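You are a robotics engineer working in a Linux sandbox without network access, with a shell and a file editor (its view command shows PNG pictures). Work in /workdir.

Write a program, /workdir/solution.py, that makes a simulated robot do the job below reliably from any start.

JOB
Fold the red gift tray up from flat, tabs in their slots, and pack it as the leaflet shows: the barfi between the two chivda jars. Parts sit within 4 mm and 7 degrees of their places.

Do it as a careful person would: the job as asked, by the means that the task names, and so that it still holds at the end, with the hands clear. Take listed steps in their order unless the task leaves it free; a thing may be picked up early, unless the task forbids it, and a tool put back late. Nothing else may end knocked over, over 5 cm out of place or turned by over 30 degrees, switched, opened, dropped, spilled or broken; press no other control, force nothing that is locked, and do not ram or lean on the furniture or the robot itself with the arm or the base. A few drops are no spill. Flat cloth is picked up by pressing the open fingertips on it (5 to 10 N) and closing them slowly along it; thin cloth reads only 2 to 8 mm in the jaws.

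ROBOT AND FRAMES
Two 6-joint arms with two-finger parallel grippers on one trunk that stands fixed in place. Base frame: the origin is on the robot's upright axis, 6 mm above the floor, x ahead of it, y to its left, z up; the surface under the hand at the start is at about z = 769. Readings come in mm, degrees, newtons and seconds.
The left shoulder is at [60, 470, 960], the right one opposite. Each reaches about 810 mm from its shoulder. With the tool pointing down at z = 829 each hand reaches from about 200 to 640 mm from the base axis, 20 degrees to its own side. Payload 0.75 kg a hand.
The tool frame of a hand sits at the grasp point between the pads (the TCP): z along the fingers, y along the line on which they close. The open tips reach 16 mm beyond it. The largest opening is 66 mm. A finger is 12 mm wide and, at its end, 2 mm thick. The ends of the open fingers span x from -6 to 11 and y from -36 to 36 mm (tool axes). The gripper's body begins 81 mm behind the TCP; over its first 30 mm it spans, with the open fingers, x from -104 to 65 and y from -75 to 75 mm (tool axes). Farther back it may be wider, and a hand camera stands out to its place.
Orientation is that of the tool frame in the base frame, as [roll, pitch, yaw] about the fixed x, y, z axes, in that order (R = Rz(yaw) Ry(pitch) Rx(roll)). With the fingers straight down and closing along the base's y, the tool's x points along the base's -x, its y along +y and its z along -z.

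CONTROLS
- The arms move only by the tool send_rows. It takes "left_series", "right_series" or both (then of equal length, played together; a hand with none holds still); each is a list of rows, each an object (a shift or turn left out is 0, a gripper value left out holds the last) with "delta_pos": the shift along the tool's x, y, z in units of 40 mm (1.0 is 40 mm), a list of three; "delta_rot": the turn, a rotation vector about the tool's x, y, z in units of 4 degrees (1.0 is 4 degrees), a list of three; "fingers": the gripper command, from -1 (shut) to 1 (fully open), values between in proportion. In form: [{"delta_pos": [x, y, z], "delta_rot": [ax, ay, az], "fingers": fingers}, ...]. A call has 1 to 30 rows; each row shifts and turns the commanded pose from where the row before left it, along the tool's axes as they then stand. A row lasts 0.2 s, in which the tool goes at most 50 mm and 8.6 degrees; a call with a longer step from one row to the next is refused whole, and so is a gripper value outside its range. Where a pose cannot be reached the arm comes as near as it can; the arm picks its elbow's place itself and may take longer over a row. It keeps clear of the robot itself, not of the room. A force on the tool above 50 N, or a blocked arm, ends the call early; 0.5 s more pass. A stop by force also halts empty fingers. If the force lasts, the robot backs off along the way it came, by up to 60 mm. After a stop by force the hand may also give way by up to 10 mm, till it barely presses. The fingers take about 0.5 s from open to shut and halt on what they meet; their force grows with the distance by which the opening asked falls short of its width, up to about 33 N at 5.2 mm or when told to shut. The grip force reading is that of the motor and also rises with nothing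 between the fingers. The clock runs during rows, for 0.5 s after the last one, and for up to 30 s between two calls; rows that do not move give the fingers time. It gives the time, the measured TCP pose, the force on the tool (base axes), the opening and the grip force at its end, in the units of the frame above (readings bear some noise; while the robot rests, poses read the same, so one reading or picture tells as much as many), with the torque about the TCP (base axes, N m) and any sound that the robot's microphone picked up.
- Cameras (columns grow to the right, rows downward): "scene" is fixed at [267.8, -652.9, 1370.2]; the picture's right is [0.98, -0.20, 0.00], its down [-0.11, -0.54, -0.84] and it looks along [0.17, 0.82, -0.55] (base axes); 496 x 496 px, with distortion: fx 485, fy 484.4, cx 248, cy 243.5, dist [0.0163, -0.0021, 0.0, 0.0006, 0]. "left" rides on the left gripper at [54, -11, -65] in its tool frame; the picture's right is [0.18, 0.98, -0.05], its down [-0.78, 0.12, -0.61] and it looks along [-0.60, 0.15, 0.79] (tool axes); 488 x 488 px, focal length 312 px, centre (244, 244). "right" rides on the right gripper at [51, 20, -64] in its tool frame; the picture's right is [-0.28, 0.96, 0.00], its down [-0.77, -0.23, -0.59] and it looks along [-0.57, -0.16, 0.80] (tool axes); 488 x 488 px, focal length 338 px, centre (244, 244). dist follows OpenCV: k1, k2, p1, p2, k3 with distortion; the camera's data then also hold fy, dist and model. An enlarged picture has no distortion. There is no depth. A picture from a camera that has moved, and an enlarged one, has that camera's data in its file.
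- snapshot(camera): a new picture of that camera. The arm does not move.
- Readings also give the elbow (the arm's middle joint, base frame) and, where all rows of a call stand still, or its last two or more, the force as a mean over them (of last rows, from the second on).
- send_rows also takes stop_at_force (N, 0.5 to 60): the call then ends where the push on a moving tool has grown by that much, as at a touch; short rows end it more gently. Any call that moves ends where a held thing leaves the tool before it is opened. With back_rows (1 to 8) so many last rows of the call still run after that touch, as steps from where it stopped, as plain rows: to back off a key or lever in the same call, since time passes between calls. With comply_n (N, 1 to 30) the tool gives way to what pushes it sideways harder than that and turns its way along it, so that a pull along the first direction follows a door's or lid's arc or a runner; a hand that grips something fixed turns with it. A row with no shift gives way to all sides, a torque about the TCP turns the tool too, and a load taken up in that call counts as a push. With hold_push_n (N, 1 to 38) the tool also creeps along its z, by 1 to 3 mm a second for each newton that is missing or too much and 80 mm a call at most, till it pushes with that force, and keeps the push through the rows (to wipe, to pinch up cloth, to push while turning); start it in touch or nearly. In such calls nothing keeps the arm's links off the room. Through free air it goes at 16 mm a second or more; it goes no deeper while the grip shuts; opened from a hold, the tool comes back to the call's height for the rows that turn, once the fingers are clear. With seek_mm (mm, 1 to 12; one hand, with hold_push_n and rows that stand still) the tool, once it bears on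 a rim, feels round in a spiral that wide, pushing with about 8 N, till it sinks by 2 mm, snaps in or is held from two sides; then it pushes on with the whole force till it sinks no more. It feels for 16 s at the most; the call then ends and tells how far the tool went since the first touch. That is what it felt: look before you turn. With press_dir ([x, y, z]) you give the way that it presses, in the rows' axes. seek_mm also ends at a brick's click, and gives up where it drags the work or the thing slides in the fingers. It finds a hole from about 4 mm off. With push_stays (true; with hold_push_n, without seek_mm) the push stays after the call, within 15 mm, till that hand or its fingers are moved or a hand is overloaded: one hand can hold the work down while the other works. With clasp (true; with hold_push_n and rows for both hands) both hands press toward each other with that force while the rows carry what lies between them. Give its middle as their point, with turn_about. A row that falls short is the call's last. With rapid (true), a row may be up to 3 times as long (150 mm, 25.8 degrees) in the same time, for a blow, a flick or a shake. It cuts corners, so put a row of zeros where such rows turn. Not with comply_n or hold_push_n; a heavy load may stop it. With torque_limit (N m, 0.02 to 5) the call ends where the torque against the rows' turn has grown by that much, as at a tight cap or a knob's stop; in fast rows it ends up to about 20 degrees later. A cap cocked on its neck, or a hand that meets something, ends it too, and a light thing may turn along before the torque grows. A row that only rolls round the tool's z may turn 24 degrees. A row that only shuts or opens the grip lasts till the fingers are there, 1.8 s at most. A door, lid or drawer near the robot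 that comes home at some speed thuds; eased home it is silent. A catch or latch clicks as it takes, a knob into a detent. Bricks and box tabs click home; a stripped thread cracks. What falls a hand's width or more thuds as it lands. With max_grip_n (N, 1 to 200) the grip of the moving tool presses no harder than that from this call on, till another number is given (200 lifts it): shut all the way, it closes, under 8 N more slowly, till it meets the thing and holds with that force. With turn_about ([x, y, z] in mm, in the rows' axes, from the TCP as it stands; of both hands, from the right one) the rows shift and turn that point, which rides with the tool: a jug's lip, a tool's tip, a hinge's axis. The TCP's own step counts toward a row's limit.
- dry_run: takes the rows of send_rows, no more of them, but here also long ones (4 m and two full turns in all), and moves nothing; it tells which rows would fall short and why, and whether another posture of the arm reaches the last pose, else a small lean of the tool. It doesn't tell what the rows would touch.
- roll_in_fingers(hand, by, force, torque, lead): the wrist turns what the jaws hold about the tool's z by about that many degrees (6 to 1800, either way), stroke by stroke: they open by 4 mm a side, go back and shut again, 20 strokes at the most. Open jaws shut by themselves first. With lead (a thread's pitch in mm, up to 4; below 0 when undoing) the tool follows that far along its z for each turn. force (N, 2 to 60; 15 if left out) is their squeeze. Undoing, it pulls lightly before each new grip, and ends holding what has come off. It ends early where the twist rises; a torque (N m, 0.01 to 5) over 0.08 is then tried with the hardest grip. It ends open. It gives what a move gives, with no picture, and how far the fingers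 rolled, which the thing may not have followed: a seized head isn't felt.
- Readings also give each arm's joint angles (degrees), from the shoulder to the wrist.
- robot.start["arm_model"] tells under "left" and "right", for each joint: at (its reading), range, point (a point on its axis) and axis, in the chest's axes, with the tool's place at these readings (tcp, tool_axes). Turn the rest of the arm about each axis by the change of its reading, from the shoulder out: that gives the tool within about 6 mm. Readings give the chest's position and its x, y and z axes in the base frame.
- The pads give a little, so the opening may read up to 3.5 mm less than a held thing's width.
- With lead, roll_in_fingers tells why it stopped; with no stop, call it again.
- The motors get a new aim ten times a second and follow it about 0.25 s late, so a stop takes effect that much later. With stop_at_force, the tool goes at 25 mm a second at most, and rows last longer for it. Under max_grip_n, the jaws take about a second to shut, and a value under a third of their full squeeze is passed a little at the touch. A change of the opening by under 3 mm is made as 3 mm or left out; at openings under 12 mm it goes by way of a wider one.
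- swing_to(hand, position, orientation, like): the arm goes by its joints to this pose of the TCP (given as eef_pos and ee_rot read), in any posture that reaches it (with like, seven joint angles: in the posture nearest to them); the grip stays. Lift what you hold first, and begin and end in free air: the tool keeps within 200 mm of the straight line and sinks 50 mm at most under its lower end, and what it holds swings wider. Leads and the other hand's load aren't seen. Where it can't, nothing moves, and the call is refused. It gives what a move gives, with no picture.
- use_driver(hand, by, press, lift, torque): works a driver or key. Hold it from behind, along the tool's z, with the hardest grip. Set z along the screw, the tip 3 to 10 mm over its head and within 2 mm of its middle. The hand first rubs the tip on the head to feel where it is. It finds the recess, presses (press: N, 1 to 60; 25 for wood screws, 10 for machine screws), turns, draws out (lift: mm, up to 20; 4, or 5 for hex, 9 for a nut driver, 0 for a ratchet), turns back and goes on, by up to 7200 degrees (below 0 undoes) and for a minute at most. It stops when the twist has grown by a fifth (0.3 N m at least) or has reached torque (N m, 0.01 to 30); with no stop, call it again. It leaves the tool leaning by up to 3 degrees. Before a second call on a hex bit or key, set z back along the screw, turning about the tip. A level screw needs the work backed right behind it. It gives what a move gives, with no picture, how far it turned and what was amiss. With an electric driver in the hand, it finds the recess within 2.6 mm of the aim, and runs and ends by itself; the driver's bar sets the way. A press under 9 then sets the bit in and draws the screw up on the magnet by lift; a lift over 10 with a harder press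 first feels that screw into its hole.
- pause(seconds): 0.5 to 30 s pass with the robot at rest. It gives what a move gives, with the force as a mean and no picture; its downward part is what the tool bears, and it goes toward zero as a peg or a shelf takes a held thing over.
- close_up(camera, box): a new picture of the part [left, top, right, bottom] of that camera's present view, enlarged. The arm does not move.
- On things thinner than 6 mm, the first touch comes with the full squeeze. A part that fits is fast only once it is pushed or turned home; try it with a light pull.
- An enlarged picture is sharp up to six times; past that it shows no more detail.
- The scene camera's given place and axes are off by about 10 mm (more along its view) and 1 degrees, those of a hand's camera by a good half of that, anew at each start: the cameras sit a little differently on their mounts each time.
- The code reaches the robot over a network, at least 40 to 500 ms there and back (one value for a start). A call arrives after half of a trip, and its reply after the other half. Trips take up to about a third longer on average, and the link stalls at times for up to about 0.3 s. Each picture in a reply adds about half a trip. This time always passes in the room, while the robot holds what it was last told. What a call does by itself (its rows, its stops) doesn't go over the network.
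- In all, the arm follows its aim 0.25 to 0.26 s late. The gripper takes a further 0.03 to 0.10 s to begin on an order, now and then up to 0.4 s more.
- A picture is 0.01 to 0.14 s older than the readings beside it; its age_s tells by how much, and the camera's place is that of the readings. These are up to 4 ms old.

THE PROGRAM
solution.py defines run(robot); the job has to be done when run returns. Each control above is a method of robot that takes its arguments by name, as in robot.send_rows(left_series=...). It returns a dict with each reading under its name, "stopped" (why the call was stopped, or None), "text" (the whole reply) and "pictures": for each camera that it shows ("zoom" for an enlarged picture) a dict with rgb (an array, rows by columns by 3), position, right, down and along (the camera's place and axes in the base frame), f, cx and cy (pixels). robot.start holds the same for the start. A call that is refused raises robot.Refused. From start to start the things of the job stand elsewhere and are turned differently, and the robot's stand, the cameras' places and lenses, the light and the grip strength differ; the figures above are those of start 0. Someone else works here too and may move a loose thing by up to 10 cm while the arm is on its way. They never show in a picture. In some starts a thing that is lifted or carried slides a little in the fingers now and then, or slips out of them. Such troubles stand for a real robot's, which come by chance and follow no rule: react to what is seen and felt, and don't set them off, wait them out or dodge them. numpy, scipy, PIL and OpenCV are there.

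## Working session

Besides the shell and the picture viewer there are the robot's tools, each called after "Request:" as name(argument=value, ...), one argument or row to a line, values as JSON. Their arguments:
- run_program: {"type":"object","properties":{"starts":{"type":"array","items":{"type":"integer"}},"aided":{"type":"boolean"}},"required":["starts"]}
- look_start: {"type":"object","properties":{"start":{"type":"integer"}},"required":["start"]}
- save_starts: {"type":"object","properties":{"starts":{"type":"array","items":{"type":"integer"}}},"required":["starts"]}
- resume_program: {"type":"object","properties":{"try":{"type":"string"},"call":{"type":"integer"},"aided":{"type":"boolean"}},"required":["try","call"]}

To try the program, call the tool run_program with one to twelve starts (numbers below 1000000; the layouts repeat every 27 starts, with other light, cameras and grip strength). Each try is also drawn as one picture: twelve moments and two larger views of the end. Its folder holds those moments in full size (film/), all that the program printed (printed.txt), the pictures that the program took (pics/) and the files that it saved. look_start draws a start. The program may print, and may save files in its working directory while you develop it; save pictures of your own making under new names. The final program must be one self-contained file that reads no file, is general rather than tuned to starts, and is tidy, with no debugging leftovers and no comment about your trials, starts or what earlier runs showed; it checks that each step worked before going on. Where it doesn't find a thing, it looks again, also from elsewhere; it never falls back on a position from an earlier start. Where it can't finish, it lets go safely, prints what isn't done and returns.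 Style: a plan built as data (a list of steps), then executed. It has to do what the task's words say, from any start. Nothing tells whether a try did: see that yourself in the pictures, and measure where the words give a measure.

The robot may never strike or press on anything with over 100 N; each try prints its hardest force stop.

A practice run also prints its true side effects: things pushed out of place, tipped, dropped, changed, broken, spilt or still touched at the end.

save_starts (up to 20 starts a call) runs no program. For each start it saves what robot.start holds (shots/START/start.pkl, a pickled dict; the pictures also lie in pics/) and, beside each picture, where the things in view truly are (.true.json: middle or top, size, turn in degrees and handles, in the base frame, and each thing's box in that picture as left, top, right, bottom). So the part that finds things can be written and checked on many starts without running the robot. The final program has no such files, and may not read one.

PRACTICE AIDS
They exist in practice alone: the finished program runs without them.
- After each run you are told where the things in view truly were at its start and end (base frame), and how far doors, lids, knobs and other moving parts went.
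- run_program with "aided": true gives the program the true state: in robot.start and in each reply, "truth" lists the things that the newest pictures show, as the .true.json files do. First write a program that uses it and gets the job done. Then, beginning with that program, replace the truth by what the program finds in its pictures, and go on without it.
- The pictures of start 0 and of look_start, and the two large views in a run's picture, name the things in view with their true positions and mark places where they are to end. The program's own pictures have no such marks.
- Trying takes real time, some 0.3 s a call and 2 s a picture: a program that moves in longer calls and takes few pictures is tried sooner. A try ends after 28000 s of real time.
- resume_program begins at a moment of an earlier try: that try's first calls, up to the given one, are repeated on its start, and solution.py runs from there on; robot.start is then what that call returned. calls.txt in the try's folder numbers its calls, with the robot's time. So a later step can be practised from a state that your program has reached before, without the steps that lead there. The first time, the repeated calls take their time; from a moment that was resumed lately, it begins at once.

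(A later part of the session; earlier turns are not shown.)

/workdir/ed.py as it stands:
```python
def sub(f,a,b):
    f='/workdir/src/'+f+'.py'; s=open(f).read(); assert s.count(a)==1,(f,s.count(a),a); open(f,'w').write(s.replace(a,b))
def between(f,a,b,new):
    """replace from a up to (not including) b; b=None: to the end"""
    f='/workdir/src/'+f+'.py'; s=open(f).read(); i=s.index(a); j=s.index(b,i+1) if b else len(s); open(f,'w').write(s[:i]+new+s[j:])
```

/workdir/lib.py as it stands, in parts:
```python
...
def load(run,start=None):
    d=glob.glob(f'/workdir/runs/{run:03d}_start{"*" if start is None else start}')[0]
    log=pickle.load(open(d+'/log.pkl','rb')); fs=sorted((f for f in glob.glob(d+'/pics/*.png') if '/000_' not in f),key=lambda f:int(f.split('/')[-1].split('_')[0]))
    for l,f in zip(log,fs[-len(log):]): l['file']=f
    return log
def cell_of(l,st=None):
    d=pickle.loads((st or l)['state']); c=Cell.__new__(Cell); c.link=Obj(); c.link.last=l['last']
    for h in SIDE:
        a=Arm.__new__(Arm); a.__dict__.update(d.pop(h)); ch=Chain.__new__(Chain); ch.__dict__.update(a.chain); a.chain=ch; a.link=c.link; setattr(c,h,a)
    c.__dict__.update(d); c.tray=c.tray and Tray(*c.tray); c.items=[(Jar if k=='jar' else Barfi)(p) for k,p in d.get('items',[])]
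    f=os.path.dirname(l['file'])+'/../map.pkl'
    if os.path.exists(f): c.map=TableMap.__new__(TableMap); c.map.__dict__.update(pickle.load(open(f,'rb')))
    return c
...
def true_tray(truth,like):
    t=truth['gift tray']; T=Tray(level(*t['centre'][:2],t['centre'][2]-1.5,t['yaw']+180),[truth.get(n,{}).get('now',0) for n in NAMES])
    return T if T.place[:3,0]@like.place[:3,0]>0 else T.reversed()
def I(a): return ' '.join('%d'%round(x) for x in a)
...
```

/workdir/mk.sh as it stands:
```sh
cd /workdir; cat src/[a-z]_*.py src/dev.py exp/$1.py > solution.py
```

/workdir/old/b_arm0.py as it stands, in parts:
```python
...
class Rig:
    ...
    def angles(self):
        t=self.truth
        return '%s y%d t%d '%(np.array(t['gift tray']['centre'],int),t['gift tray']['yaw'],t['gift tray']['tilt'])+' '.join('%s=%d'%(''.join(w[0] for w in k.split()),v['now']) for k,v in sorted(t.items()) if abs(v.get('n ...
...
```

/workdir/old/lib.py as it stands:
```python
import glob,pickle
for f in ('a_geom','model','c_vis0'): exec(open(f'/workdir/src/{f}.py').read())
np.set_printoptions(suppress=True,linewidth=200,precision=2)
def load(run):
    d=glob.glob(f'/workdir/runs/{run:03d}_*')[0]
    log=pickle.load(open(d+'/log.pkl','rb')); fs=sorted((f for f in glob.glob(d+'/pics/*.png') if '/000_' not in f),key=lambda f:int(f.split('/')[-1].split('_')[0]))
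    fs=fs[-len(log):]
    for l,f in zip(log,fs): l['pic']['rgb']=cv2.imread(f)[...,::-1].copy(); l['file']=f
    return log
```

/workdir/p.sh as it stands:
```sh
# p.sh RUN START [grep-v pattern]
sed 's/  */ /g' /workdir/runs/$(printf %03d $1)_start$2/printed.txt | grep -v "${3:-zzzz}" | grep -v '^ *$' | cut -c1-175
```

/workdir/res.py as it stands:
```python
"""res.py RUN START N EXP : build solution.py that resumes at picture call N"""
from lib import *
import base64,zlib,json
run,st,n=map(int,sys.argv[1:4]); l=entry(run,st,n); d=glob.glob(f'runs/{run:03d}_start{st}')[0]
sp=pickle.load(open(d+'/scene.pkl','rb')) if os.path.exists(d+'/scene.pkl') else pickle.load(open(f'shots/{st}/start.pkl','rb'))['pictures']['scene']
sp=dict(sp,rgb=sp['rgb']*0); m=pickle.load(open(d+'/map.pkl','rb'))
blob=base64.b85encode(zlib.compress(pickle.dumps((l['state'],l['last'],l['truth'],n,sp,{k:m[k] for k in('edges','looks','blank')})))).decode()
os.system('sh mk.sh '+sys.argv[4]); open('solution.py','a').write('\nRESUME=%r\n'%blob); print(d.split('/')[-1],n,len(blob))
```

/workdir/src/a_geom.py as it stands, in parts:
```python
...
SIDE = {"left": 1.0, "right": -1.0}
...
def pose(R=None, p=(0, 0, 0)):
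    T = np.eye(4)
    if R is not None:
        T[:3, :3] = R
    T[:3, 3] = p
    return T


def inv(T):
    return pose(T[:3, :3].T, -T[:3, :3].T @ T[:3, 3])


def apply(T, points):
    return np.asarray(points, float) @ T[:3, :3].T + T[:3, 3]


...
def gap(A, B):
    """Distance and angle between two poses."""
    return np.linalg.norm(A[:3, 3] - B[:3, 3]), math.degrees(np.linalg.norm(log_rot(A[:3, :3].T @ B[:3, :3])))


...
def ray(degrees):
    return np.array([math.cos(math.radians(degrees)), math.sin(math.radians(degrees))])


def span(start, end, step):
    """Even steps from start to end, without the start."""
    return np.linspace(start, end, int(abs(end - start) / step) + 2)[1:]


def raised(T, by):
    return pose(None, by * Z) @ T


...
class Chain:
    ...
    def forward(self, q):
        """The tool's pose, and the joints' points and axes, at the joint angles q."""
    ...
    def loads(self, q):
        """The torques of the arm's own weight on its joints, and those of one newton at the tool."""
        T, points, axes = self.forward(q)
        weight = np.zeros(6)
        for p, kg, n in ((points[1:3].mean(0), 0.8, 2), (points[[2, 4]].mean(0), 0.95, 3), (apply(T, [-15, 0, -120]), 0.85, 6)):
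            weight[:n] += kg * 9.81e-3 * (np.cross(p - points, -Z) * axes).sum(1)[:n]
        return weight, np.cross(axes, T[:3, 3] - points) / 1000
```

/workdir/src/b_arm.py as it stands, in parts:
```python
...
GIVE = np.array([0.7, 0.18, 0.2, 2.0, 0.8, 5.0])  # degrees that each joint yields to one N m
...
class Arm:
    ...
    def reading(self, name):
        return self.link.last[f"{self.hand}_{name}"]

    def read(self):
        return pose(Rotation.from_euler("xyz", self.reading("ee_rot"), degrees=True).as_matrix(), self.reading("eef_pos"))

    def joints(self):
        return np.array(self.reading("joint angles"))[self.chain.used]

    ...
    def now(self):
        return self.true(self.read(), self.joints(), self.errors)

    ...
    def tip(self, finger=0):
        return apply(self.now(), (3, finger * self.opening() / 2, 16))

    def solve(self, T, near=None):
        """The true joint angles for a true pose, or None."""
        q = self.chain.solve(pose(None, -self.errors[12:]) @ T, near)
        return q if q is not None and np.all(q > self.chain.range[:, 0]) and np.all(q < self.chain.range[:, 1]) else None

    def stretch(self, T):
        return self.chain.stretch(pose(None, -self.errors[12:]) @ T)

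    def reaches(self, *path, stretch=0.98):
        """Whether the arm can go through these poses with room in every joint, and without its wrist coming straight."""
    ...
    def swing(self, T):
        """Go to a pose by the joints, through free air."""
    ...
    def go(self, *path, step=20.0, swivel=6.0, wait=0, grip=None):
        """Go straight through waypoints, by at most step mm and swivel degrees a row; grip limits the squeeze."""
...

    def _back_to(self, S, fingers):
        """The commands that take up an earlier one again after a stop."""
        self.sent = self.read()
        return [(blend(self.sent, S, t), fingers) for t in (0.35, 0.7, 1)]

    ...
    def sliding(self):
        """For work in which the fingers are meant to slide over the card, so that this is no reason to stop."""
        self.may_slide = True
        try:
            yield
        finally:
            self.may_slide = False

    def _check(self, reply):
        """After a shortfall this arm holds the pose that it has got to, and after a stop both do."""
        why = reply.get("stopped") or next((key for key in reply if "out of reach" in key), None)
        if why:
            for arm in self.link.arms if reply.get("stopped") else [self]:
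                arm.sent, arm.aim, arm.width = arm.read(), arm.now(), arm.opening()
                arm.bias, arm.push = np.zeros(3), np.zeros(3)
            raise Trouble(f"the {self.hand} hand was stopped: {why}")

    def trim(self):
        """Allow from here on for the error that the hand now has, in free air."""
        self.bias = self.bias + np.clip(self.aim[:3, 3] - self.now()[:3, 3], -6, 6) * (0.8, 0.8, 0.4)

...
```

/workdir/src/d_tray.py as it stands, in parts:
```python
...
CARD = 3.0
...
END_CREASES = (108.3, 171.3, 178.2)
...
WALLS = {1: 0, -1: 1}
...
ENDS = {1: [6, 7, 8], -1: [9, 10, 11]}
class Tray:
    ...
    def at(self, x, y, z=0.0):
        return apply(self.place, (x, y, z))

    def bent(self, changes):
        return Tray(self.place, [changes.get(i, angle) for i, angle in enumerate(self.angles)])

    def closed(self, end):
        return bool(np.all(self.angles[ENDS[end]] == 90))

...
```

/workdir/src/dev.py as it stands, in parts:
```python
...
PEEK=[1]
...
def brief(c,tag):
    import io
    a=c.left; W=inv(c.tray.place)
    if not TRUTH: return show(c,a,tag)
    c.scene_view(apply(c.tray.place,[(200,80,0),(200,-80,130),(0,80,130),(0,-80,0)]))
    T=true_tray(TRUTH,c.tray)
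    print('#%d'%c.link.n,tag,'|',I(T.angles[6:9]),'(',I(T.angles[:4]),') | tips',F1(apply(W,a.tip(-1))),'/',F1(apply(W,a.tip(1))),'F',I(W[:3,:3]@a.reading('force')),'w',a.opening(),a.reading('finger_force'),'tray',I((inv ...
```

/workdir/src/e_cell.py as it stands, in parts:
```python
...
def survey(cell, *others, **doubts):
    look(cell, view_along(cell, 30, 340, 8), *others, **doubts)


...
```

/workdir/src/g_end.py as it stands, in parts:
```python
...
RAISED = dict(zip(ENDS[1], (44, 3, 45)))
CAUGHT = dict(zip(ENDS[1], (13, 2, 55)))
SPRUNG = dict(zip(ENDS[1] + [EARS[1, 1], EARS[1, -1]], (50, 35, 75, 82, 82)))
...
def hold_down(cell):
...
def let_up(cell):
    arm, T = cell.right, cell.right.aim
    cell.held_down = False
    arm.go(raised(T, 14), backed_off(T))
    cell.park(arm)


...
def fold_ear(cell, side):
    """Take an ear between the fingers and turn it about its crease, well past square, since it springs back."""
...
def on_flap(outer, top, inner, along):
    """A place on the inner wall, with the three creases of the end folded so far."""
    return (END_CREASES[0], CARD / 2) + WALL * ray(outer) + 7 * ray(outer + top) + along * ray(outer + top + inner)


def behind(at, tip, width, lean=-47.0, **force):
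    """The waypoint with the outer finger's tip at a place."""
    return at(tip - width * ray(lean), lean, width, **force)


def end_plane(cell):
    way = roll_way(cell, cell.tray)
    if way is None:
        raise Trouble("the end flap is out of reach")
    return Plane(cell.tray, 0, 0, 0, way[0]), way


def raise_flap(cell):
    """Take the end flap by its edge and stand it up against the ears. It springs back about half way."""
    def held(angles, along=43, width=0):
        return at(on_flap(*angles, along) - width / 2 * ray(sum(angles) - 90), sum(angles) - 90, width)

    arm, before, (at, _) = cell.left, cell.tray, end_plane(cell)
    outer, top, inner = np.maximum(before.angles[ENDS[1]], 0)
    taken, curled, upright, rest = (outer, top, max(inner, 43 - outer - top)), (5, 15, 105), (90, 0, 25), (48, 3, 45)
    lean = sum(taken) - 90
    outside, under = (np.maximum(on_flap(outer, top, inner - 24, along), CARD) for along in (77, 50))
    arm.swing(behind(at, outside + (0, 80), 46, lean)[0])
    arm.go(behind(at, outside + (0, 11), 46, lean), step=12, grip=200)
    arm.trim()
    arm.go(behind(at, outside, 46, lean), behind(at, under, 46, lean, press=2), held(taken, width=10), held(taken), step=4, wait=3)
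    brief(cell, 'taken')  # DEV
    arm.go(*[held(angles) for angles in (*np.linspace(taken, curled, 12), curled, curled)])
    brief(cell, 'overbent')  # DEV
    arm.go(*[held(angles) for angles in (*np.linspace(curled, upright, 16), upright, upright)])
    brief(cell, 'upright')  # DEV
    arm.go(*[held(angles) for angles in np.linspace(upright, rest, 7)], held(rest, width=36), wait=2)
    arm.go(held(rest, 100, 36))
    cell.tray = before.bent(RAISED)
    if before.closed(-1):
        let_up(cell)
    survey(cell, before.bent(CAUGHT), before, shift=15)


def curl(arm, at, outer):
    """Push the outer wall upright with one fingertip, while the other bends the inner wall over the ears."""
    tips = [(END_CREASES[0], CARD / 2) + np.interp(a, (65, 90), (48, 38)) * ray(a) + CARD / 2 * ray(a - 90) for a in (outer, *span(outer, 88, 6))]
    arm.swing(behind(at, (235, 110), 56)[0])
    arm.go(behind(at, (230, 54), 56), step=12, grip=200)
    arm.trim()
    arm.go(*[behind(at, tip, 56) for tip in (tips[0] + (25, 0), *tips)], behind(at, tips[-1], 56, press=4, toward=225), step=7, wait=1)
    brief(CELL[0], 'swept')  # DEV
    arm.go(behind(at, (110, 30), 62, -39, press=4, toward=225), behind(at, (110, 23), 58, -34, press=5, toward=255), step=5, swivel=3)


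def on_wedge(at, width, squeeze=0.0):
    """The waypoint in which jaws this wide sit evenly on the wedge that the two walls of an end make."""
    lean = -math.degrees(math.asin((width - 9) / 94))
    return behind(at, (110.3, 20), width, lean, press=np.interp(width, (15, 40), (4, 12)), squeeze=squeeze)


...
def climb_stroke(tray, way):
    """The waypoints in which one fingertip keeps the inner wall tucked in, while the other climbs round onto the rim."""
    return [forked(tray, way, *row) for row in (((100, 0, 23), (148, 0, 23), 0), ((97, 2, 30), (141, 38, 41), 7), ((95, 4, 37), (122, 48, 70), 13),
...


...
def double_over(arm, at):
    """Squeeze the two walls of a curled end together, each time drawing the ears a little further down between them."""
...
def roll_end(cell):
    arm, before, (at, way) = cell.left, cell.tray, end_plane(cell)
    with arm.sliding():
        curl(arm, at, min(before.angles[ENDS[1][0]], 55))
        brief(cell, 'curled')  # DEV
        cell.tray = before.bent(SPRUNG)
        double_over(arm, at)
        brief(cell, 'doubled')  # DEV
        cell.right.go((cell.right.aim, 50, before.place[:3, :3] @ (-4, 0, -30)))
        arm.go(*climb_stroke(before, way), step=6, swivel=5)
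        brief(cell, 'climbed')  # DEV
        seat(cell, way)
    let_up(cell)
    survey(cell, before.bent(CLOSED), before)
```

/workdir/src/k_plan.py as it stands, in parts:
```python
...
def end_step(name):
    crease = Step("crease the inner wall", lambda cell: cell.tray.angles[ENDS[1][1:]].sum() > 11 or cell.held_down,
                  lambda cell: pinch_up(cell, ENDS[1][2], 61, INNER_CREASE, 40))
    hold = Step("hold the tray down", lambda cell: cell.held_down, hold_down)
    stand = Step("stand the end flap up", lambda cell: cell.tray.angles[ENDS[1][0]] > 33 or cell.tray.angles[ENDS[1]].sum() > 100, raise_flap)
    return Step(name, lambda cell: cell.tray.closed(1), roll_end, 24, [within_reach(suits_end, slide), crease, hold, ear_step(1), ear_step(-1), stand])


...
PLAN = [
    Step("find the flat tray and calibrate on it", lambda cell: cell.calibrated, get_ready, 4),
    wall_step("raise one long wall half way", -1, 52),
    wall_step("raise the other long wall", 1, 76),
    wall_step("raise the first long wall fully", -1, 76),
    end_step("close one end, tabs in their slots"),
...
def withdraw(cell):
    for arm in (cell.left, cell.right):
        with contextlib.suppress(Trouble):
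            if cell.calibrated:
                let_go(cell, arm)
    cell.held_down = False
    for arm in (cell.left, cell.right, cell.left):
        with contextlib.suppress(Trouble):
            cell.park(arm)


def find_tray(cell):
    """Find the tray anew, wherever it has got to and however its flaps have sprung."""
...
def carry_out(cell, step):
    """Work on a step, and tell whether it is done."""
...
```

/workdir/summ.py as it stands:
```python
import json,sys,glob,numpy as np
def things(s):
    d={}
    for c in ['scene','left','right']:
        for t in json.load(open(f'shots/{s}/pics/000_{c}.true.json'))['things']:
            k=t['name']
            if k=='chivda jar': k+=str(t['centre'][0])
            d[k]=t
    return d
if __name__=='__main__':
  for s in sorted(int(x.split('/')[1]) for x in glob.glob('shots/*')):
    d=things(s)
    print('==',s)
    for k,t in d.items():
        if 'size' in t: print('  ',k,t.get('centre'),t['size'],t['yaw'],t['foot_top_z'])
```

```bash
cd /workdir && cat lib.py | head -40; cat > t21.py <<'E'
from lib import *
rows={h:[] for h in SIDE}
for st in (28,29,30,33):
    for l in load(86,st)[20:]:
        c=cell_of(l)
        for a in (c.left,c.right):
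            q=a.joints(); cmd=a.chain.solve(a.sent,q)
            if cmd is None: continue
            w,lever=a.chain.loads(q); ax=a.chain.forward(q)[2]
            tau=lever@a.reading('force')+ax@a.reading('torque')
            rows[a.hand].append((st,l['n'],q-cmd,w,tau,a))
for h,R in rows.items():
    d,w,tau=(np.array([r[k] for r in R]) for k in (2,3,4))
    print(h,len(R))
    for j in range(6):
        A=np.column_stack([w[:,j],tau[:,j],np.ones(len(R))])
        x=least_squares(lambda x:A@x-d[:,j],np.zeros(3),loss='soft_l1',f_scale=0.1).x
        print(j,x.round(3),'med err %.2f 90%% %.2f'%tuple(np.percentile(abs(A@x-d[:,j]),[50,90])))
    for st in (28,29,30,33):
        E=[]
        for s,n,_,w,tau,a in R:
            if s!=st: continue
            q=a.joints(); est=q-a.lag[:,0]*w-a.lag[:,1]-GIVE*tau
            E.append(np.r_[(a.chain.forward(est)[0]-a.sent)[:3,3],gap(a.chain.forward(est)[0],a.sent)[1]])
        print(st,np.median(E,0),np.percentile(np.abs(E),85,axis=0))
E
python3 t21.py
```

```text
import glob,pickle,time,os,sys
for f in sorted(glob.glob('/workdir/src/[a-z]_*.py')): exec(compile(open(f).read(),f,'exec'))
np.set_printoptions(suppress=True,linewidth=200,precision=2)
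from summ import things
class Fake:
    def __init__(s,n): s.start=pickle.load(open(f'/workdir/shots/{n}/start.pkl','rb'))
def overlay(v,solids=(),k=1):
    im=cv2.resize(v.rgb[...,::-1].copy(),None,fx=k,fy=k,interpolation=cv2.INTER_CUBIC); fr=cv2.resize(v.free,None,fx=k,fy=k)
    im[fr==0]=im[fr==0]*0.7+(70,0,0)
    if len(solids):
        for o in v.outlines(solids): cv2.polylines(im,[np.int32(((o+.5)*k-.5)*16)],True,(0,255,255),1,cv2.LINE_AA,4)
        for p,e in zip(v.border,v.misses(solids)): cv2.circle(im,tuple(np.int32((p+.5)*k)),1,(0,255,0) if abs(e)<2 else (255,0,255),-1)
    return im
def sheet(ims,cols,size=400,name='/workdir/pics/m1.png'):
    ims=[cv2.resize(i,(size,size*i.shape[0]//i.shape[1]),interpolation=cv2.INTER_AREA) for i in ims]; ims+=[ims[0]*0]*(-len(ims)%cols)
    cv2.imwrite(name,np.vstack([np.hstack(ims[i:i+cols]) for i in range(0,len(ims),cols)]))
class Obj: pass
def load(run,start=None):
    d=glob.glob(f'/workdir/runs/{run:03d}_start{"*" if start is None else start}')[0]
    log=pickle.load(open(d+'/log.pkl','rb')); fs=sorted((f for f in glob.glob(d+'/pics/*.png') if '/000_' not in f),key=lambda f:int(f.split('/')[-1].split('_')[0]))
    for l,f in zip(log,fs[-len(log):]): l['file']=f
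    return log
def cell_of(l,st=None):
    d=pickle.loads((st or l)['state']); c=Cell.__new__(Cell); c.link=Obj(); c.link.last=l['last']
    for h in SIDE:
        a=Arm.__new__(Arm); a.__dict__.update(d.pop(h)); ch=Chain.__new__(Chain); ch.__dict__.update(a.chain); a.chain=ch; a.link=c.link; setattr(c,h,a)
    c.__dict__.update(d); c.tray=c.tray and Tray(*c.tray); c.items=[(Jar if k=='jar' else Barfi)(p) for k,p in d.get('items',[])]
    f=os.path.dirname(l['file'])+'/../map.pkl'
    if os.path.exists(f): c.map=TableMap.__new__(TableMap); c.map.__dict__.update(pickle.load(open(f,'rb')))
    return c
def view_of(l,c=None):
    c=c or cell_of(l); c.link.last=l['last']; p=dict(l['pic'],rgb=cv2.imread(l['file'])[...,::-1].copy())
    if l['cam']=='scene': return View(p,c.scene_fix@camera_pose(p),c.balls())
    c.link.call=lambda *a,**k:{'pictures':{l['cam']:p}}
    return c.hand_view(getattr(c,l['cam']))
NAMES=['front wall','back wall','left front ear','left back ear','right front ear','right back ear']+[a+b for a in('left ','right ') for b in('outer wall','wall top','inner wall')]
def true_tray(truth,like):
    t=truth['gift tray']; T=Tray(level(*t['centre'][:2],t['centre'][2]-1.5,t['yaw']+180),[truth.get(n,{}).get('now',0) for n in NAMES])
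    return T if T.place[:3,0]@like.place[:3,0]>0 else T.reversed()
def I(a): return ' '.join('%d'%round(x) for x in a)
left 368
0 [0.   0.66 0.05] med err 0.18 90% 0.50
1 [-0.08  0.27  1.3 ] med err 0.41 90% 0.76
2 [ 0.2   0.22 -0.23] med err 0.16 90% 0.43
3 [ 0.71  0.94 -0.05] med err 0.18 90% 0.50
4 [ 0.98  0.03 -0.  ] med err 0.16 90% 0.45
5 [-1.02  2.31  0.02] med err 0.14 90% 0.42
28 [-0.32 -0.75 -1.37  2.04] [5.92 4.17 5.69 2.67]
29 [ 0.56 -0.4   2.72  2.14] [6.33 5.27 8.01 2.91]
30 [ 0.07  1.1  -1.28  1.6 ] [5.11 5.3  6.43 2.8 ]
33 [ 0.1  -0.04  2.38  1.89] [5.1  5.17 8.43 2.62]
right 368
0 [0.   0.47 0.02] med err 0.14 90% 0.64
1 [-0.04  0.2   0.69] med err 0.12 90% 0.34
2 [ 0.16  0.23 -0.09] med err 0.16 90% 0.75
3 [-1.8   0.67 -0.02] med err 0.16 90% 0.51
4 [-2.75  0.35  0.6 ] med err 0.17 90% 0.72
5 [ 5.46  1.78 -0.04] med err 0.16 90% 0.51
28 [-0.99 -0.29  8.8   1.83] [ 8.22  5.63 19.25  2.92]
29 [ 0.56 -1.74  1.41  1.24] [11.1   8.29 14.97  4.62]
30 [-2.32  0.3  -0.52  1.65] [ 7.78  5.71 19.17  4.09]
33 [-0.88 -2.11  1.2   1.5 ] [14.18  5.48 13.54  3.98]
```

```bash
cd /workdir && python3 - <<'E'
from ed import *
sub('b_arm','''    def _back_to(self, S, fingers):
        """The commands that take up an earlier one again after a stop."""
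        self.sent = self.read()
''','''    def _halt(self):
        """The pose in which the hand was stopped. Unless it bears on something, it has sagged since."""
        return raised(self.read(), 0 if self.push[2] < -15 else np.clip(9 - self.reading("force")[2], 0, 9))

    def _back_to(self, S, fingers):
        """The commands that take up an earlier one again after a stop."""
        self.sent = self._halt()
''')
sub('b_arm',"arm.sent, arm.aim, arm.width = arm.read(), arm.now()","arm.sent, arm.aim, arm.width = arm._halt(), arm.now()")
between('g_end','def raise_flap','def on_wedge','''def raise_flap(cell):
    """Take the end flap by its edge, bend its inner wall well over, and stand it up against the ears. It springs back half way."""
    def held(angles, along=43, width=0):
        lean = min(sum(angles) - 90, most)
        return at(on_flap(*angles, along) - width / 2 * ray(lean), lean, width)

    arm, before, (at, _) = cell.left, cell.tray, end_plane(cell)
    outer, top, inner = np.maximum(before.angles[ENDS[1]], 0)
    taken, rest = (outer, top, max(inner, 43 - outer - top)), (48, 3, 45)
    stages = [taken, (outer + 5, 15, 105 - outer), (45, 10, 80), (72, 5, 55), (93, 0, 33)]
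    for most in (45, 38, 31, 25, 19):
        if arm.reaches(*[held(stage)[0] for stage in stages]):
            break
    lean = sum(taken) - 90
    outside, under = (np.maximum(on_flap(outer, top, inner - 24, along), CARD) for along in (77, 50))
    arm.swing(behind(at, outside + (0, 80), 46, lean)[0])
    arm.go(behind(at, outside + (0, 11), 46, lean), step=12, grip=200)
    arm.trim()
    arm.go(behind(at, outside, 46, lean), behind(at, under, 46, lean, press=2), held(taken, width=10), held(taken), step=4, wait=3)
    arm.go(*[held(angles) for a, b in zip(stages, stages[1:]) for angles in np.linspace(a, b, 9)], wait=2)
    brief(cell, 'upright %d' % most)  # DEV
    arm.go(*[held(angles) for angles in np.linspace(stages[-1], rest, 7)], held(rest, width=36), wait=2)
    arm.go(held(rest, 100, 36))
    cell.tray = before.bent(RAISED)
    if before.closed(-1):
        let_up(cell)
    survey(cell, before.bent(CAUGHT), before, shift=15)


def stand_flap(cell):
    """A flap can catch under the corners of the ears. Folded anew, they then come to rest higher up on it and let it pass."""
    if cell.tray.angles[ENDS[1][0]] > 7:
        for side in WALLS:
            fold_ear(cell, side)
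    raise_flap(cell)


def curl(arm, at, outer):
    """Push the outer wall upright with one fingertip, while the other bends the inner wall over the ears as far as it gives."""
    tips = [(END_CREASES[0], CARD / 2) + np.interp(a, (65, 90), (48, 38)) * ray(a) + CARD / 2 * ray(a - 90) for a in (outer, *span(outer, 88, 6))]
    arm.swing(behind(at, (235, 110), 56)[0])
    arm.go(behind(at, (230, 54), 56), step=12, grip=200)
    arm.trim()
    arm.go(*[behind(at, tip, 56) for tip in (tips[0] + (25, 0), *tips)], behind(at, tips[-1], 56, press=4, toward=225), step=7)
    for height, width, lean in ((37, 57, -33), (38, 53, -20), (37, 46, -10), (33, 38, -6)):
        arm.go(behind(at, (110, height), width, lean, press=8, toward=225), step=5, swivel=3, wait=1)
        if (arm.now() - arm.aim)[2, 3] > 3.5:
            break


''')
sub('g_end',"""        brief(cell, 'doubled')  # DEV
""","""        brief(cell, 'doubled')  # DEV
        cell.tray.place = before.place @ pose(None, (apply(inv(before.place), arm.tip())[0] - 104) * X)
""")
sub('g_end',"climb_stroke(before, way), step","climb_stroke(cell.tray, way), step")
sub('k_plan',"cell.tray.angles[ENDS[1][0]] > 33 or cell.tray.angles[ENDS[1]].sum() > 100, raise_flap)","cell.tray.angles[ENDS[1][0]] > 27, stand_flap)")
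sub('k_plan',"for arm in (cell.left, cell.right, cell.left):","for arm in (cell.right, cell.left, cell.right):")
E
cat > exp/e14.py <<'E'
def trial(c):
    VERB[0]=0; PEEK[0]=0; WATCH[:]=['curl']
    for k in range(2):
        if c.tray.angles[6]<28:
            stand_flap(c)
            hold_down(c)
    arm, before, (at, way) = c.left, c.tray, end_plane(c)
    with arm.sliding():
        curl(arm, at, min(before.angles[ENDS[1][0]], 55))
        brief(c,'curled')
        c.tray = before.bent(SPRUNG)
        double_over(arm,at)
        brief(c,'doubled')
    withdraw(c); find_tray(c)
    print(carry_out(c,PLAN[4]._replace(tries=3)))
E
python3 res.py 86 28 324 e14
```

```text
086_start28 324 57014
```

Request:
resume_program(
  try="086_start28",
  call=324,
  aided=true,
)

```text
start 28: the program ran to its end; ended at 736 s after 93 calls; force stops 0; side effects: none; picture: runs/088_start28/film.png
truly, at the start (base frame, mm): gift tray middle [449.0, 283.0, 783.0], turned -101.0 degrees; barfi pack middle [541.0, -59.0, 808.0], turned 122.0 degrees; chivda jar middle [371.0, -60.0, 817.0], turned 83.0 degrees; chivda jar middle [447.0, -70.0, 817.0], turned 178.0 degrees; snack board middle [446.0, -80.0, 787.0], turned -87.0 degrees; gift tray right inner wall middle [411.0, 77.0, 783.0], turned to 0.0 degrees (shut 90.0, open 0.0); gift tray right wall top middle [417.0, 111.0, 783.0], turned to 0.0 degrees (shut 90.0, open 0.0); gift tray right front ear middle [327.0, 167.0, 783.0], turned to 0.0 degrees (shut 90.0, open 0.0); gift tray right outer wall middle [424.0, 145.0, 783.0], turned to 0.0 degrees (shut 90.0, open 0.0); gift tray front wall middle [351.0, 301.0, 783.0], turned to 0.0 degrees (shut 90.0, open 0.0); gift tray right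 back ear middle [522.0, 131.0, 783.0], turned to 0.0 degrees (shut 90.0, open 0.0); gift tray left front ear middle [377.0, 435.0, 783.0], turned to 0.0 degrees (shut 90.0, open 0.0); gift tray back wall middle [548.0, 264.0, 783.0], turned to 0.0 degrees (shut 90.0, open 0.0); gift tray left outer wall middle [475.0, 420.0, 783.0], turned to 0.0 degrees (shut 90.0, open 0.0)
truly, at the end (base frame, mm): gift tray middle [381.0, 297.0, 783.0], turned 55.0 degrees; barfi pack middle [541.0, -59.0, 808.0], turned 122.0 degrees; chivda jar middle [371.0, -60.0, 817.0], turned 83.0 degrees; chivda jar middle [447.0, -70.0, 817.0], turned 178.0 degrees; gift tray right inner wall middle [451.0, 397.0, 849.0], turned to 78.3 degrees (shut 90.0, open 0.0); gift tray right wall top middle [467.0, 420.0, 835.0], turned to 29.7 degrees (shut 90.0, open 0.0); gift tray right back ear middle [411.0, 407.0, 814.0], turned to 86.5 degrees (shut 90.0, open 0.0); gift tray back wall middle [324.0, 337.0, 815.0], turned to 89.1 degrees (shut 90.0, open 0.0); gift tray front wall middle [439.0, 257.0, 815.0], turned to 88.1 degrees (shut 90.0, open 0.0); gift tray left wall top middle [321.0, 211.0, 846.0], turned to 93.8 degrees (shut 90.0, open 0.0); gift tray right outer wall middle [455.0, 403.0, 807.0], turned to 49.8 degrees (shut 90.0, open 0.0); gift tray left inner wall middle [323.0, 214.0, 814.0], turned to 85.5 degrees (shut 90.0, open 0.0); gift tray left outer wall middle [319.0, 208.0, 815.0], turned to 89.6 degrees (shut 90.0, open 0.0); gift tray left front ear middle [353.0, 189.0, 814.0], turned to 89.6 degrees (shut 90.0, open 0.0); gift tray left back ear middle [290.0, 233.0, 814.0], turned to 89.6 degrees (shut 90.0, open 0.0); gift tray leaflet middle [786.0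, 355.0, 920.0], turned -93.0 degrees
truly, parts that move: gift tray right inner wall turns from 90 (shut) to 0 (open) degrees: 0 at the start, 0 to 137.2 on the way, 78.3 at the end; gift tray right wall top turns from 90 (shut) to 0 (open) degrees: 0 at the start, 0 to 52.3 on the way, 29.7 at the end; gift tray right front ear turns from 90 (shut) to 0 (open) degrees: 0 at the start, 0 to 90.1 on the way, 85.6 at the end; gift tray right outer wall turns from 90 (shut) to 0 (open) degrees: 0 at the start, -2.5 to 90.5 on the way, 49.8 at the end; gift tray front wall turns from 90 (shut) to 0 (open) degrees: 0 at the start, 0 to 90.3 on the way, 88.1 at the end; gift tray right back ear turns from 90 (shut) to 0 (open) degrees: 0 at the start, 0 to 90.1 on the way, 86.5 at the end; gift tray left front ear turns from 90 (shut) to 0 (open) degrees: 0 at the start, 0 to 89.6 on the way, 89.6 at the end; gift tray back wall turns from 90 (shut) to 0 (open) degrees: 0 at the start, 0 to 89.9 on the way, 89.1 at the end
```

```bash
cd /workdir; sh p.sh 88 28 glance | head -90; sed -i 's/            hold_down(c)/            if not c.held_down: hold_down(c)/' exp/e14.py; python3 res.py 82 27 198 e14
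```

```text
#330 upright 45 | 80 2 45 ( 86 86 88 88 ) | tips 85.9 0.7 109.0 / 87.8 0.7 110.5 F 3 1 -1 w 2.4 21.2 tray -7 0 6
#337 t604 look at 378 264 56 | 88 86 82 80 90 90 34 3 50 90 90 90 | ex 95 2 95 2 59 15 || err 0.8 -0.0 0.0 -0.7 | 87 87 82 81 90 90 35 1 51 90 95 85
 #345 l curl tips 192.4 1.5 94.8 / 229.9 1.5 54.3 err 0.3 1.4 0.1 F 2 -2 4 w 55.2 0.1
 #346 l curl tips 73.2 -0.5 81.8 / 110.6 -0.3 41.2 err -0.0 -0.4 0.7 F 7 -3 -2 w 55.2 1.3
 #347 l curl tips 60.7 -0.2 69.7 / 109.2 -0.2 37.9 err -1.1 -0.2 1.2 F 10 -6 1 w 58.0 0.3
 #348 l curl tips 59.1 -0.8 56.2 / 109.0 -0.6 37.6 err -0.9 -0.7 -0.2 F 10 -8 1 w 53.2 0.5
 STOPPED stopped in row 5 (left hand): the held thing left the tool; the commanded pose is now the measured one
 #351 l curl tips 62.0 -1.5 44.8 / 108.1 -1.1 36.3 err -2.1 -1.1 -0.5 F 8 -5 3 w 46.8 1.9
 STOPPED stopped in row 3 (left hand): the held thing left the tool; the commanded pose is now the measured one
 #354 l curl tips 63.7 -4.8 38.0 / 101.8 -4.7 33.3 err -8.1 -4.4 0.7 F 4 -3 4 w 38.4 1.1
#355 curled | 88 8 127 ( 87 87 89 89 ) | tips 63.7 -4.8 38.0 / 101.8 -4.7 33.3 F 4 -3 4 w 38.4 1.1 tray -9 -1 0
#360 doubled | 90 49 126 ( 88 88 90 90 ) | tips 88.1 -2.6 17.7 / 99.9 -2.7 15.7 F -1 -1 1 w 12.0 20.7 tray -9 0 0
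#371 t656 look at 372 256 55 | 88 88 82 82 90 90 50 34 68 90 90 90 | ex 95 2 95 2 95 2 82 4 87 3 95 2 62 13 || err 0.8 0.8 0.0 -0.7 | 88 88 86 85 90 90 51 22 78 90 94 86
> hold the tray down
> close one end, tabs in their slots
 #378 l curl tips 191.0 1.0 95.8 / 230.3 1.1 53.7 err -0.2 1.1 0.3 F 2 -2 4 w 57.6 0.1
 #379 l curl tips 72.8 -0.6 81.9 / 110.1 -0.4 41.8 err -0.6 -0.4 1.1 F 7 -6 -1 w 54.8 0.1
 #380 l curl tips 60.3 -0.4 69.6 / 108.7 -0.4 37.7 err -1.5 -0.4 1.0 F 9 -6 1 w 58.0 0.3
 #381 l curl tips 59.3 -0.8 56.2 / 108.8 -0.5 37.9 err -1.0 -0.6 -0.0 F 9 -9 -1 w 52.8 1.9
 #382 l curl tips 63.4 -1.1 46.4 / 108.6 -0.6 37.7 err -1.1 -0.7 1.0 F 10 -7 0 w 46.0 2.4
 STOPPED stopped in row 3 (left hand): the held thing left the tool; the commanded pose is now the measured one
 #385 l curl tips 69.4 -3.7 39.6 / 107.5 -3.2 35.3 err -2.5 -3.1 2.5 F 7 -1 7 w 38.4 2.0
#386 curled | 90 28 106 ( 88 88 90 90 ) | tips 69.4 -3.7 39.6 / 107.5 -3.2 35.3 F 7 -1 7 w 38.4 2.0 tray -2 -1 0
#391 doubled | 90 52 125 ( 88 88 90 90 ) | tips 93.5 -1.1 16.4 / 104.9 -1.2 14.5 F 0 -1 1 w 11.6 21.1 tray -5 1 0
#394 climbed | 88 39 110 ( 88 88 89 89 ) | tips 108.3 -7.4 41.1 / 115.3 -49.7 83.7 F -2 -8 -3 w 60.4 0.1 tray 31 0 0
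Trouble while trying to close one end, tabs in their slots: the finger has missed the rim.
 at #397 [('roll_end', 1319), ('seat', 1297)]
#407 t715 look at 422 337 56 | 89 88 80 82 90 90 51 35 75 90 90 90 | ex 99 2 99 2 99 2 83 4 92 3 99 2 62 13 || err 1.2 -0.1 0.0 -0.9 | 89 88 86 86 90 90 51 30 79 90 95 85
> bring the tray within reach
#417 t736 look at 379 306 56 | 90 88 80 82 90 90 49 35 74 90 90 90 | ex 98 2 || err 1.2 0.4 0.0 -0.3 | 89 88 86 86 90 90 50 30 78 90 94 86
False
082_start27 198 59633
```

Request:
resume_program(
  try="082_start27",
  call=198,
  aided=true,
)

```text
start 27: the program ran to its end; ended at 534 s after 88 calls; force stops 0; side effects: none; picture: runs/089_start27/film.png
truly, at the start (base frame, mm): gift tray middle [483.0, 211.0, 771.0], turned -60.0 degrees; barfi pack middle [573.0, -141.0, 796.0], turned 17.0 degrees; chivda jar middle [385.0, -188.0, 805.0], turned 149.0 degrees; chivda jar middle [486.0, -158.0, 805.0], turned -61.0 degrees; gift tray front wall middle [396.0, 161.0, 771.0], turned to 0.0 degrees (shut 90.0, open 0.0); gift tray left front ear middle [329.0, 280.0, 771.0], turned to 0.0 degrees (shut 90.0, open 0.0); snack board middle [477.0, -167.0, 774.0], turned -65.0 degrees; gift tray right front ear middle [465.0, 44.0, 771.0], turned to 0.0 degrees (shut 90.0, open 0.0); gift tray left outer wall middle [413.0, 332.0, 771.0], turned to 0.0 degrees (shut 90.0, open 0.0); gift tray left wall top middle [396.0, 363.0, 771.0], turned to 0.0 degrees (shut 90.0, open 0.0); gift tray left inner wall middle [379.0, 392.0, 771.0], turned to 0.0 degrees (shut 90.0, open 0.0); gift tray right outer wall middle [553.0, 90.0, 771.0], turned to 0.0 degrees (shut 90.0, open 0.0)
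truly, at the end (base frame, mm): gift tray middle [444.0, 180.0, 771.0], turned -90.0 degrees; barfi pack middle [573.0, -141.0, 796.0], turned 17.0 degrees; chivda jar middle [385.0, -188.0, 805.0], turned 149.0 degrees; chivda jar middle [486.0, -158.0, 805.0], turned -61.0 degrees; gift tray left wall top middle [444.0, 286.0, 833.0], turned to 93.8 degrees (shut 90.0, open 0.0); gift tray left inner wall middle [444.0, 282.0, 802.0], turned to 85.6 degrees (shut 90.0, open 0.0); gift tray left outer wall middle [444.0, 289.0, 802.0], turned to 89.6 degrees (shut 90.0, open 0.0); gift tray left front ear middle [405.0, 286.0, 802.0], turned to 89.6 degrees (shut 90.0, open 0.0); gift tray back wall middle [515.0, 180.0, 802.0], turned to 87.3 degrees (shut 90.0, open 0.0); gift tray front wall middle [374.0, 180.0, 802.0], turned to 87.1 degrees (shut 90.0, open 0.0); gift tray right back ear middle [519.0, 45.0, 801.0], turned to -8.3 degrees (shut 90.0, open 0.0); gift tray right front ear middle [371.0, 44.0, 801.0], turned to -4.4 degrees (shut 90.0, open 0.0); gift tray right outer wall middle [444.0, 40.0, 771.0], turned to -0.0 degrees (shut 90.0, open 0.0); gift tray right wall top middle [444.0, 6.0, 771.0], turned to 0.2 degrees (shut 90.0, open 0.0); gift tray right inner wall middle [444.0, -29.0, 771.0], turned to 0.1 degrees (shut 90.0, open 0.0); snack board middle [477.0, -167.0, 774.0], turned -65.0 degrees
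truly, parts that move: gift tray front wall turns from 90 (shut) to 0 (open) degrees: 0 at the start, 0 to 87.1 on the way, 87.1 at the end; gift tray left front ear turns from 90 (shut) to 0 (open) degrees: 0 at the start, 0 to 100.2 on the way, 89.6 at the end; gift tray right front ear turns from 90 (shut) to 0 (open) degrees: 0 at the start, -4.5 to 0 on the way, -4.4 at the end; gift tray left outer wall turns from 90 (shut) to 0 (open) degrees: 0 at the start, 0 to 93.1 on the way, 89.6 at the end; gift tray left wall top turns from 90 (shut) to 0 (open) degrees: 0 at the start, -0.4 to 95.1 on the way, 93.8 at the end; gift tray left inner wall turns from 90 (shut) to 0 (open) degrees: 0 at the start, 0 to 123 on the way, 85.6 at the end; gift tray right outer wall turns from 90 (shut) to 0 (open) degrees: 0 at the start, 0 to 1.8 on the way, -0 at the end; gift tray right wall top turns from 90 (shut) to 0 (open) degrees: 0.1 at the start, 0.1 to 0.2 on the way, 0.2 at the end
```

```bash
cd /workdir; sh p.sh 89 27 glance | head -90
```

```text
#204 upright 45 | 88 0 38 ( 71 76 89 89 ) | tips 84.8 -2.5 106.4 / 86.4 -2.5 107.6 F 1 0 -5 w 2.0 31.0 tray 0 1 1
#209 t403 look at 445 188 92 | 71 77 75 77 -5 -9 40 3 50 -1 0 2 | ex 98 2 59 8 67 9 || err 0.1 -0.5 0.0 -0.2 | 71 76 74 74 -3 -8 43 0 48 0 0 0
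 #211 l curl tips 192.1 1.0 95.5 / 229.2 1.2 55.1 err -0.2 1.1 0.7 F 1 -1 4 w 54.9 0.0
 #212 l curl tips 71.8 -2.1 80.5 / 109.5 -1.8 40.1 err -1.4 -1.9 -0.4 F 3 8 3 w 55.3 1.4
 #213 l curl tips 59.8 -2.2 73.4 / 108.5 -2.5 41.5 err -1.9 -2.2 4.9 F 6 1 2 w 58.2 0.9
#214 curled | 91 6 83 ( 70 75 92 93 ) | tips 59.8 -2.2 73.4 / 108.5 -2.5 41.5 F 6 1 2 w 58.2 0.9 tray 0 1 0
#229 doubled | 90 54 123 ( 83 83 90 90 ) | tips 97.1 -1.4 20.0 / 108.6 -1.5 18.1 F 5 6 6 w 11.6 23.1 tray 0 1 0
#240 t459 look at 440 184 91 | 77 83 78 77 -6 -9 49 34 65 -2 0 3 | ex 99 2 99 2 99 2 82 3 91 3 99 2 66 7 || err -0.2 -0.1 0.0 -0.2 | 76 83 76 82 -4 -8 50 25 72 0 0 0
> hold the tray down
> close one end, tabs in their slots
 #247 l curl tips 191.5 -0.0 96.7 / 230.6 0.2 54.5 err 0.2 0.1 1.1 F 1 -1 3 w 57.5 0.1
 #248 l curl tips 73.0 -1.6 80.1 / 112.5 -1.0 38.1 err 0.6 -1.2 -1.5 F 3 6 3 w 57.7 0.4
 #249 l curl tips 59.6 0.8 68.3 / 106.9 1.0 37.3 err -2.8 1.0 0.2 F 5 2 -2 w 56.6 1.0
 #250 l curl tips 57.0 -0.3 64.7 / 106.0 -0.4 46.0 err -3.3 -0.2 8.2 F 10 8 10 w 52.5 0.0
#251 curled | 93 16 81 ( 73 80 100 109 ) | tips 57.0 -0.3 64.7 / 106.0 -0.4 46.0 F 10 8 10 w 52.5 0.0 tray -1 0 0
#260 doubled | 90 52 123 ( 83 83 90 90 ) | tips 94.9 1.8 20.1 / 107.4 1.7 17.6 F 2 2 6 w 12.7 30.6 tray -2 0 0
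#263 climbed | 90 59 120 ( 83 83 90 90 ) | tips 96.7 -2.0 39.2 / 103.3 -47.0 81.3 F -14 -6 -5 w 62.0 0.5 tray 1 0 0
 HEARD click, click
#271 seat 15 42 | 89 89 90 ( 85 85 90 90 ) | tips 95.2 1.6 34.4 / 102.6 -44.2 65.1 F -18 -7 34 w 55.6 11.0 tray 1 0 0
#279 seat 6 42 | 90 95 85 ( 87 87 90 90 ) | tips 94.7 2.2 33.6 / 102.6 -44.1 64.7 F -7 -3 38 w 56.3 12.1 tray 1 0 0
#286 t534 look at 437 178 90 | 88 88 90 90 -6 -9 90 90 90 -2 0 4 | ex 96 3 99 2 96 3 || err 0.4 0.7 0.0 0.2 | 87 87 90 90 -4 -8 90 94 86 0 0 0
True
```

```bash
cd /workdir && cat > t22.py <<'E'
"""anchor tips and force at picture calls: run start from to"""
from lib import *
r,s,a,b=map(int,sys.argv[1:5]); W=None
for l in load(r,s):
    if a<=l['n']<=b:
        c=cell_of(l); R=c.right
        if not c.held_down: continue
        W=inv(c.tray.place); T=inv(c.W@true_tray(l['truth'],c.tray).place)
        print(l['n'],'tip',I(apply(W,R.tip())),'on tray',I(apply(T,R.tip())),'F',I(W[:3,:3]@R.reading('force')),'cmd',I(W[:3,:3]@R.push),'sent-read',I(W[:3,:3]@(R.sent-R.read())[:3,3]),'stretch %.3f'%R.stretch(R.aim),'lean',I([math.degrees(math.acos(-R.now()[2,2]))]))
E
python3 t22.py 88 28 300 420; echo; python3 t22.py 86 28 200 280;echo; python3 t22.py 86 28 440 480; echo; python3 t22.py 86 29 480 530; echo; python3 t22.py 86 30 320 380;  echo; python3 t22.py 86 33 370 430
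```

```text
330 tip -100 -18 65 on tray -94 -16 59 F 0 0 22 cmd 10 0 -30 sent-read -17 -4 -49 stretch 0.905 lean 49
355 tip -101 -16 66 on tray -93 -14 66 F -5 0 16 cmd 10 0 -30 sent-read -17 -7 -48 stretch 0.885 lean 49
360 tip -101 -17 66 on tray -92 -15 66 F 2 1 18 cmd 10 0 -30 sent-read -17 -7 -48 stretch 0.885 lean 49
386 tip -102 -12 70 on tray -100 -10 70 F -5 -1 19 cmd 6 0 -30 sent-read -18 -7 -52 stretch 0.871 lean 49
391 tip -101 -14 70 on tray -97 -14 70 F -3 -1 19 cmd 6 0 -30 sent-read -18 -6 -52 stretch 0.871 lean 49
394 tip -114 -8 31 on tray -145 -4 31 F 1 0 0 cmd -4 0 -30 sent-read -10 -1 -21 stretch 0.871 lean 45

208 tip -121 -2 6 on tray -120 1 6 F 2 0 26 cmd 0 0 -30 sent-read -28 13 -60 stretch 0.952 lean 40
212 tip -121 -1 6 on tray -120 1 6 F 2 -1 26 cmd 0 0 -30 sent-read -28 13 -60 stretch 0.952 lean 40
214 tip -122 -1 6 on tray -120 1 6 F 2 0 26 cmd 0 0 -30 sent-read -28 13 -60 stretch 0.952 lean 40
216 tip -122 -1 6 on tray -121 1 3 F 2 -1 26 cmd 0 0 -30 sent-read -27 13 -60 stretch 0.952 lean 40
221 tip -122 -1 6 on tray -121 1 6 F 3 -1 26 cmd 0 0 -30 sent-read -27 13 -60 stretch 0.952 lean 40
225 tip -121 -1 6 on tray -121 1 6 F 1 -1 26 cmd 0 0 -30 sent-read -27 13 -60 stretch 0.952 lean 40
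227 tip -121 -2 6 on tray -121 1 6 F 5 -2 25 cmd 0 0 -30 sent-read -27 13 -60 stretch 0.952 lean 40
246 tip -122 -1 6 on tray -121 1 6 F 2 -1 28 cmd 0 0 -30 sent-read -27 12 -60 stretch 0.952 lean 40
249 tip -122 -1 6 on tray -121 1 6 F 8 -1 25 cmd -4 0 -30 sent-read -31 8 -64 stretch 0.952 lean 40
259 tip -122 -1 6 on tray -121 1 6 F 12 -2 24 cmd -4 0 -30 sent-read -31 8 -63 stretch 0.952 lean 40
269 tip -122 -1 6 on tray -121 1 6 F 14 -2 22 cmd -4 0 -30 sent-read -31 8 -63 stretch 0.952 lean 40

444 tip -101 -2 69 on tray -101 0 69 F -7 0 21 cmd 22 0 -30 sent-read -14 -7 -38 stretch 0.835 lean 45
446 tip -101 -2 69 on tray -101 -1 69 F -8 0 21 cmd 22 0 -30 sent-read -14 -7 -38 stretch 0.835 lean 45
448 tip -101 -2 70 on tray -102 -2 67 F -6 1 22 cmd 22 0 -30 sent-read -14 -7 -38 stretch 0.835 lean 46
453 tip -101 -3 70 on tray -102 -2 69 F -6 1 21 cmd 22 0 -30 sent-read -14 -7 -38 stretch 0.835 lean 46
457 tip -102 -2 70 on tray -102 -2 70 F -3 2 20 cmd 22 0 -30 sent-read -15 -6 -38 stretch 0.835 lean 46
459 tip -102 -2 70 on tray -102 -2 70 F -5 1 20 cmd 22 0 -30 sent-read -15 -6 -38 stretch 0.835 lean 46
468 tip -102 -2 69 on tray -102 0 69 F -5 1 22 cmd 22 0 -30 sent-read -15 -6 -38 stretch 0.835 lean 46
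471 tip -138 -4 3 on tray -154 -118 3 F -1 0 2 cmd -4 0 -30 sent-read 2 -1 6 stretch 0.835 lean 36

483 tip -97 4 70 on tray -96 4 70 F -6 10 27 cmd 6 0 -30 sent-read 1 23 -55 stretch 0.940 lean 49
485 tip -97 4 70 on tray -96 4 70 F -6 9 28 cmd 6 0 -30 sent-read 1 23 -55 stretch 0.940 lean 49
502 tip -97 5 69 on tray -95 5 69 F -4 6 27 cmd 6 0 -30 sent-read 0 22 -54 stretch 0.940 lean 48
505 tip -98 4 70 on tray -99 3 65 F 12 -10 32 cmd -4 0 -30 sent-read -36 0 -61 stretch 0.940 lean 48
514 tip -94 5 69 on tray -96 4 69 F 16 -12 27 cmd -4 0 -30 sent-read -40 -1 -61 stretch 0.940 lean 48
522 tip -94 5 69 on tray -95 4 69 F 15 -13 28 cmd -4 0 -30 sent-read -40 -1 -61 stretch 0.940 lean 48

320 tip -98 16 71 on tray -98 15 71 F -1 1 27 cmd 6 0 -30 sent-read -25 8 -61 stretch 0.940 lean 50
324 tip -98 15 70 on tray -96 15 68 F 2 0 26 cmd 6 0 -30 sent-read -25 7 -59 stretch 0.940 lean 49
326 tip -98 15 70 on tray -96 15 69 F 0 0 25 cmd 6 0 -30 sent-read -25 7 -59 stretch 0.940 lean 49
328 tip -100 15 69 on tray -96 16 66 F 2 -1 26 cmd 6 0 -30 sent-read -23 7 -58 stretch 0.940 lean 49
333 tip -100 15 69 on tray -95 15 67 F 1 -1 26 cmd 6 0 -30 sent-read -23 7 -58 stretch 0.940 lean 49
337 tip -95 15 69 on tray -93 15 68 F 1 -1 26 cmd 6 0 -30 sent-read -23 7 -58 stretch 0.940 lean 49
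339 tip -95 15 69 on tray -94 16 69 F 1 -1 26 cmd 6 0 -30 sent-read -24 7 -58 stretch 0.940 lean 49
346 tip -95 15 68 on tray -93 15 67 F 0 0 27 cmd 6 0 -30 sent-read -23 7 -58 stretch 0.940 lean 49
349 tip -96 15 69 on tray -98 15 62 F 12 -1 26 cmd -4 0 -30 sent-read -32 -6 -66 stretch 0.940 lean 49
359 tip -94 16 69 on tray -94 16 69 F 9 0 25 cmd -4 0 -30 sent-read -33 -8 -66 stretch 0.940 lean 49
369 tip -94 16 68 on tray -94 15 68 F 11 0 24 cmd -4 0 -30 sent-read -33 -8 -66 stretch 0.940 lean 49

373 tip -91 5 67 on tray -92 3 67 F -3 2 27 cmd 6 0 -30 sent-read -6 22 -53 stretch 0.962 lean 48
375 tip -91 5 67 on tray -92 3 67 F -4 3 29 cmd 6 0 -30 sent-read -6 22 -53 stretch 0.962 lean 48
377 tip -92 5 67 on tray -93 3 66 F -2 2 27 cmd 6 0 -30 sent-read -5 22 -53 stretch 0.962 lean 48
382 tip -92 6 67 on tray -92 4 67 F -1 3 28 cmd 6 0 -30 sent-read -5 22 -53 stretch 0.962 lean 48
386 tip -92 5 67 on tray -92 4 67 F -2 2 29 cmd 6 0 -30 sent-read -6 21 -53 stretch 0.962 lean 48
388 tip -92 5 67 on tray -92 4 67 F -1 1 29 cmd 6 0 -30 sent-read -6 21 -53 stretch 0.962 lean 48
395 tip -92 5 67 on tray -90 3 67 F -2 2 29 cmd 6 0 -30 sent-read -5 21 -52 stretch 0.962 lean 48
398 tip -94 3 67 on tray -96 2 62 F 10 -2 28 cmd -4 0 -30 sent-read -44 1 -59 stretch 0.962 lean 48
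406 tip -90 5 67 on tray -94 2 67 F 8 6 26 cmd -4 0 -30 sent-read -48 0 -59 stretch 0.962 lean 48
414 tip -91 5 67 on tray -94 3 67 F 8 5 29 cmd -4 0 -30 sent-read -47 0 -59 stretch 0.962 lean 48
```

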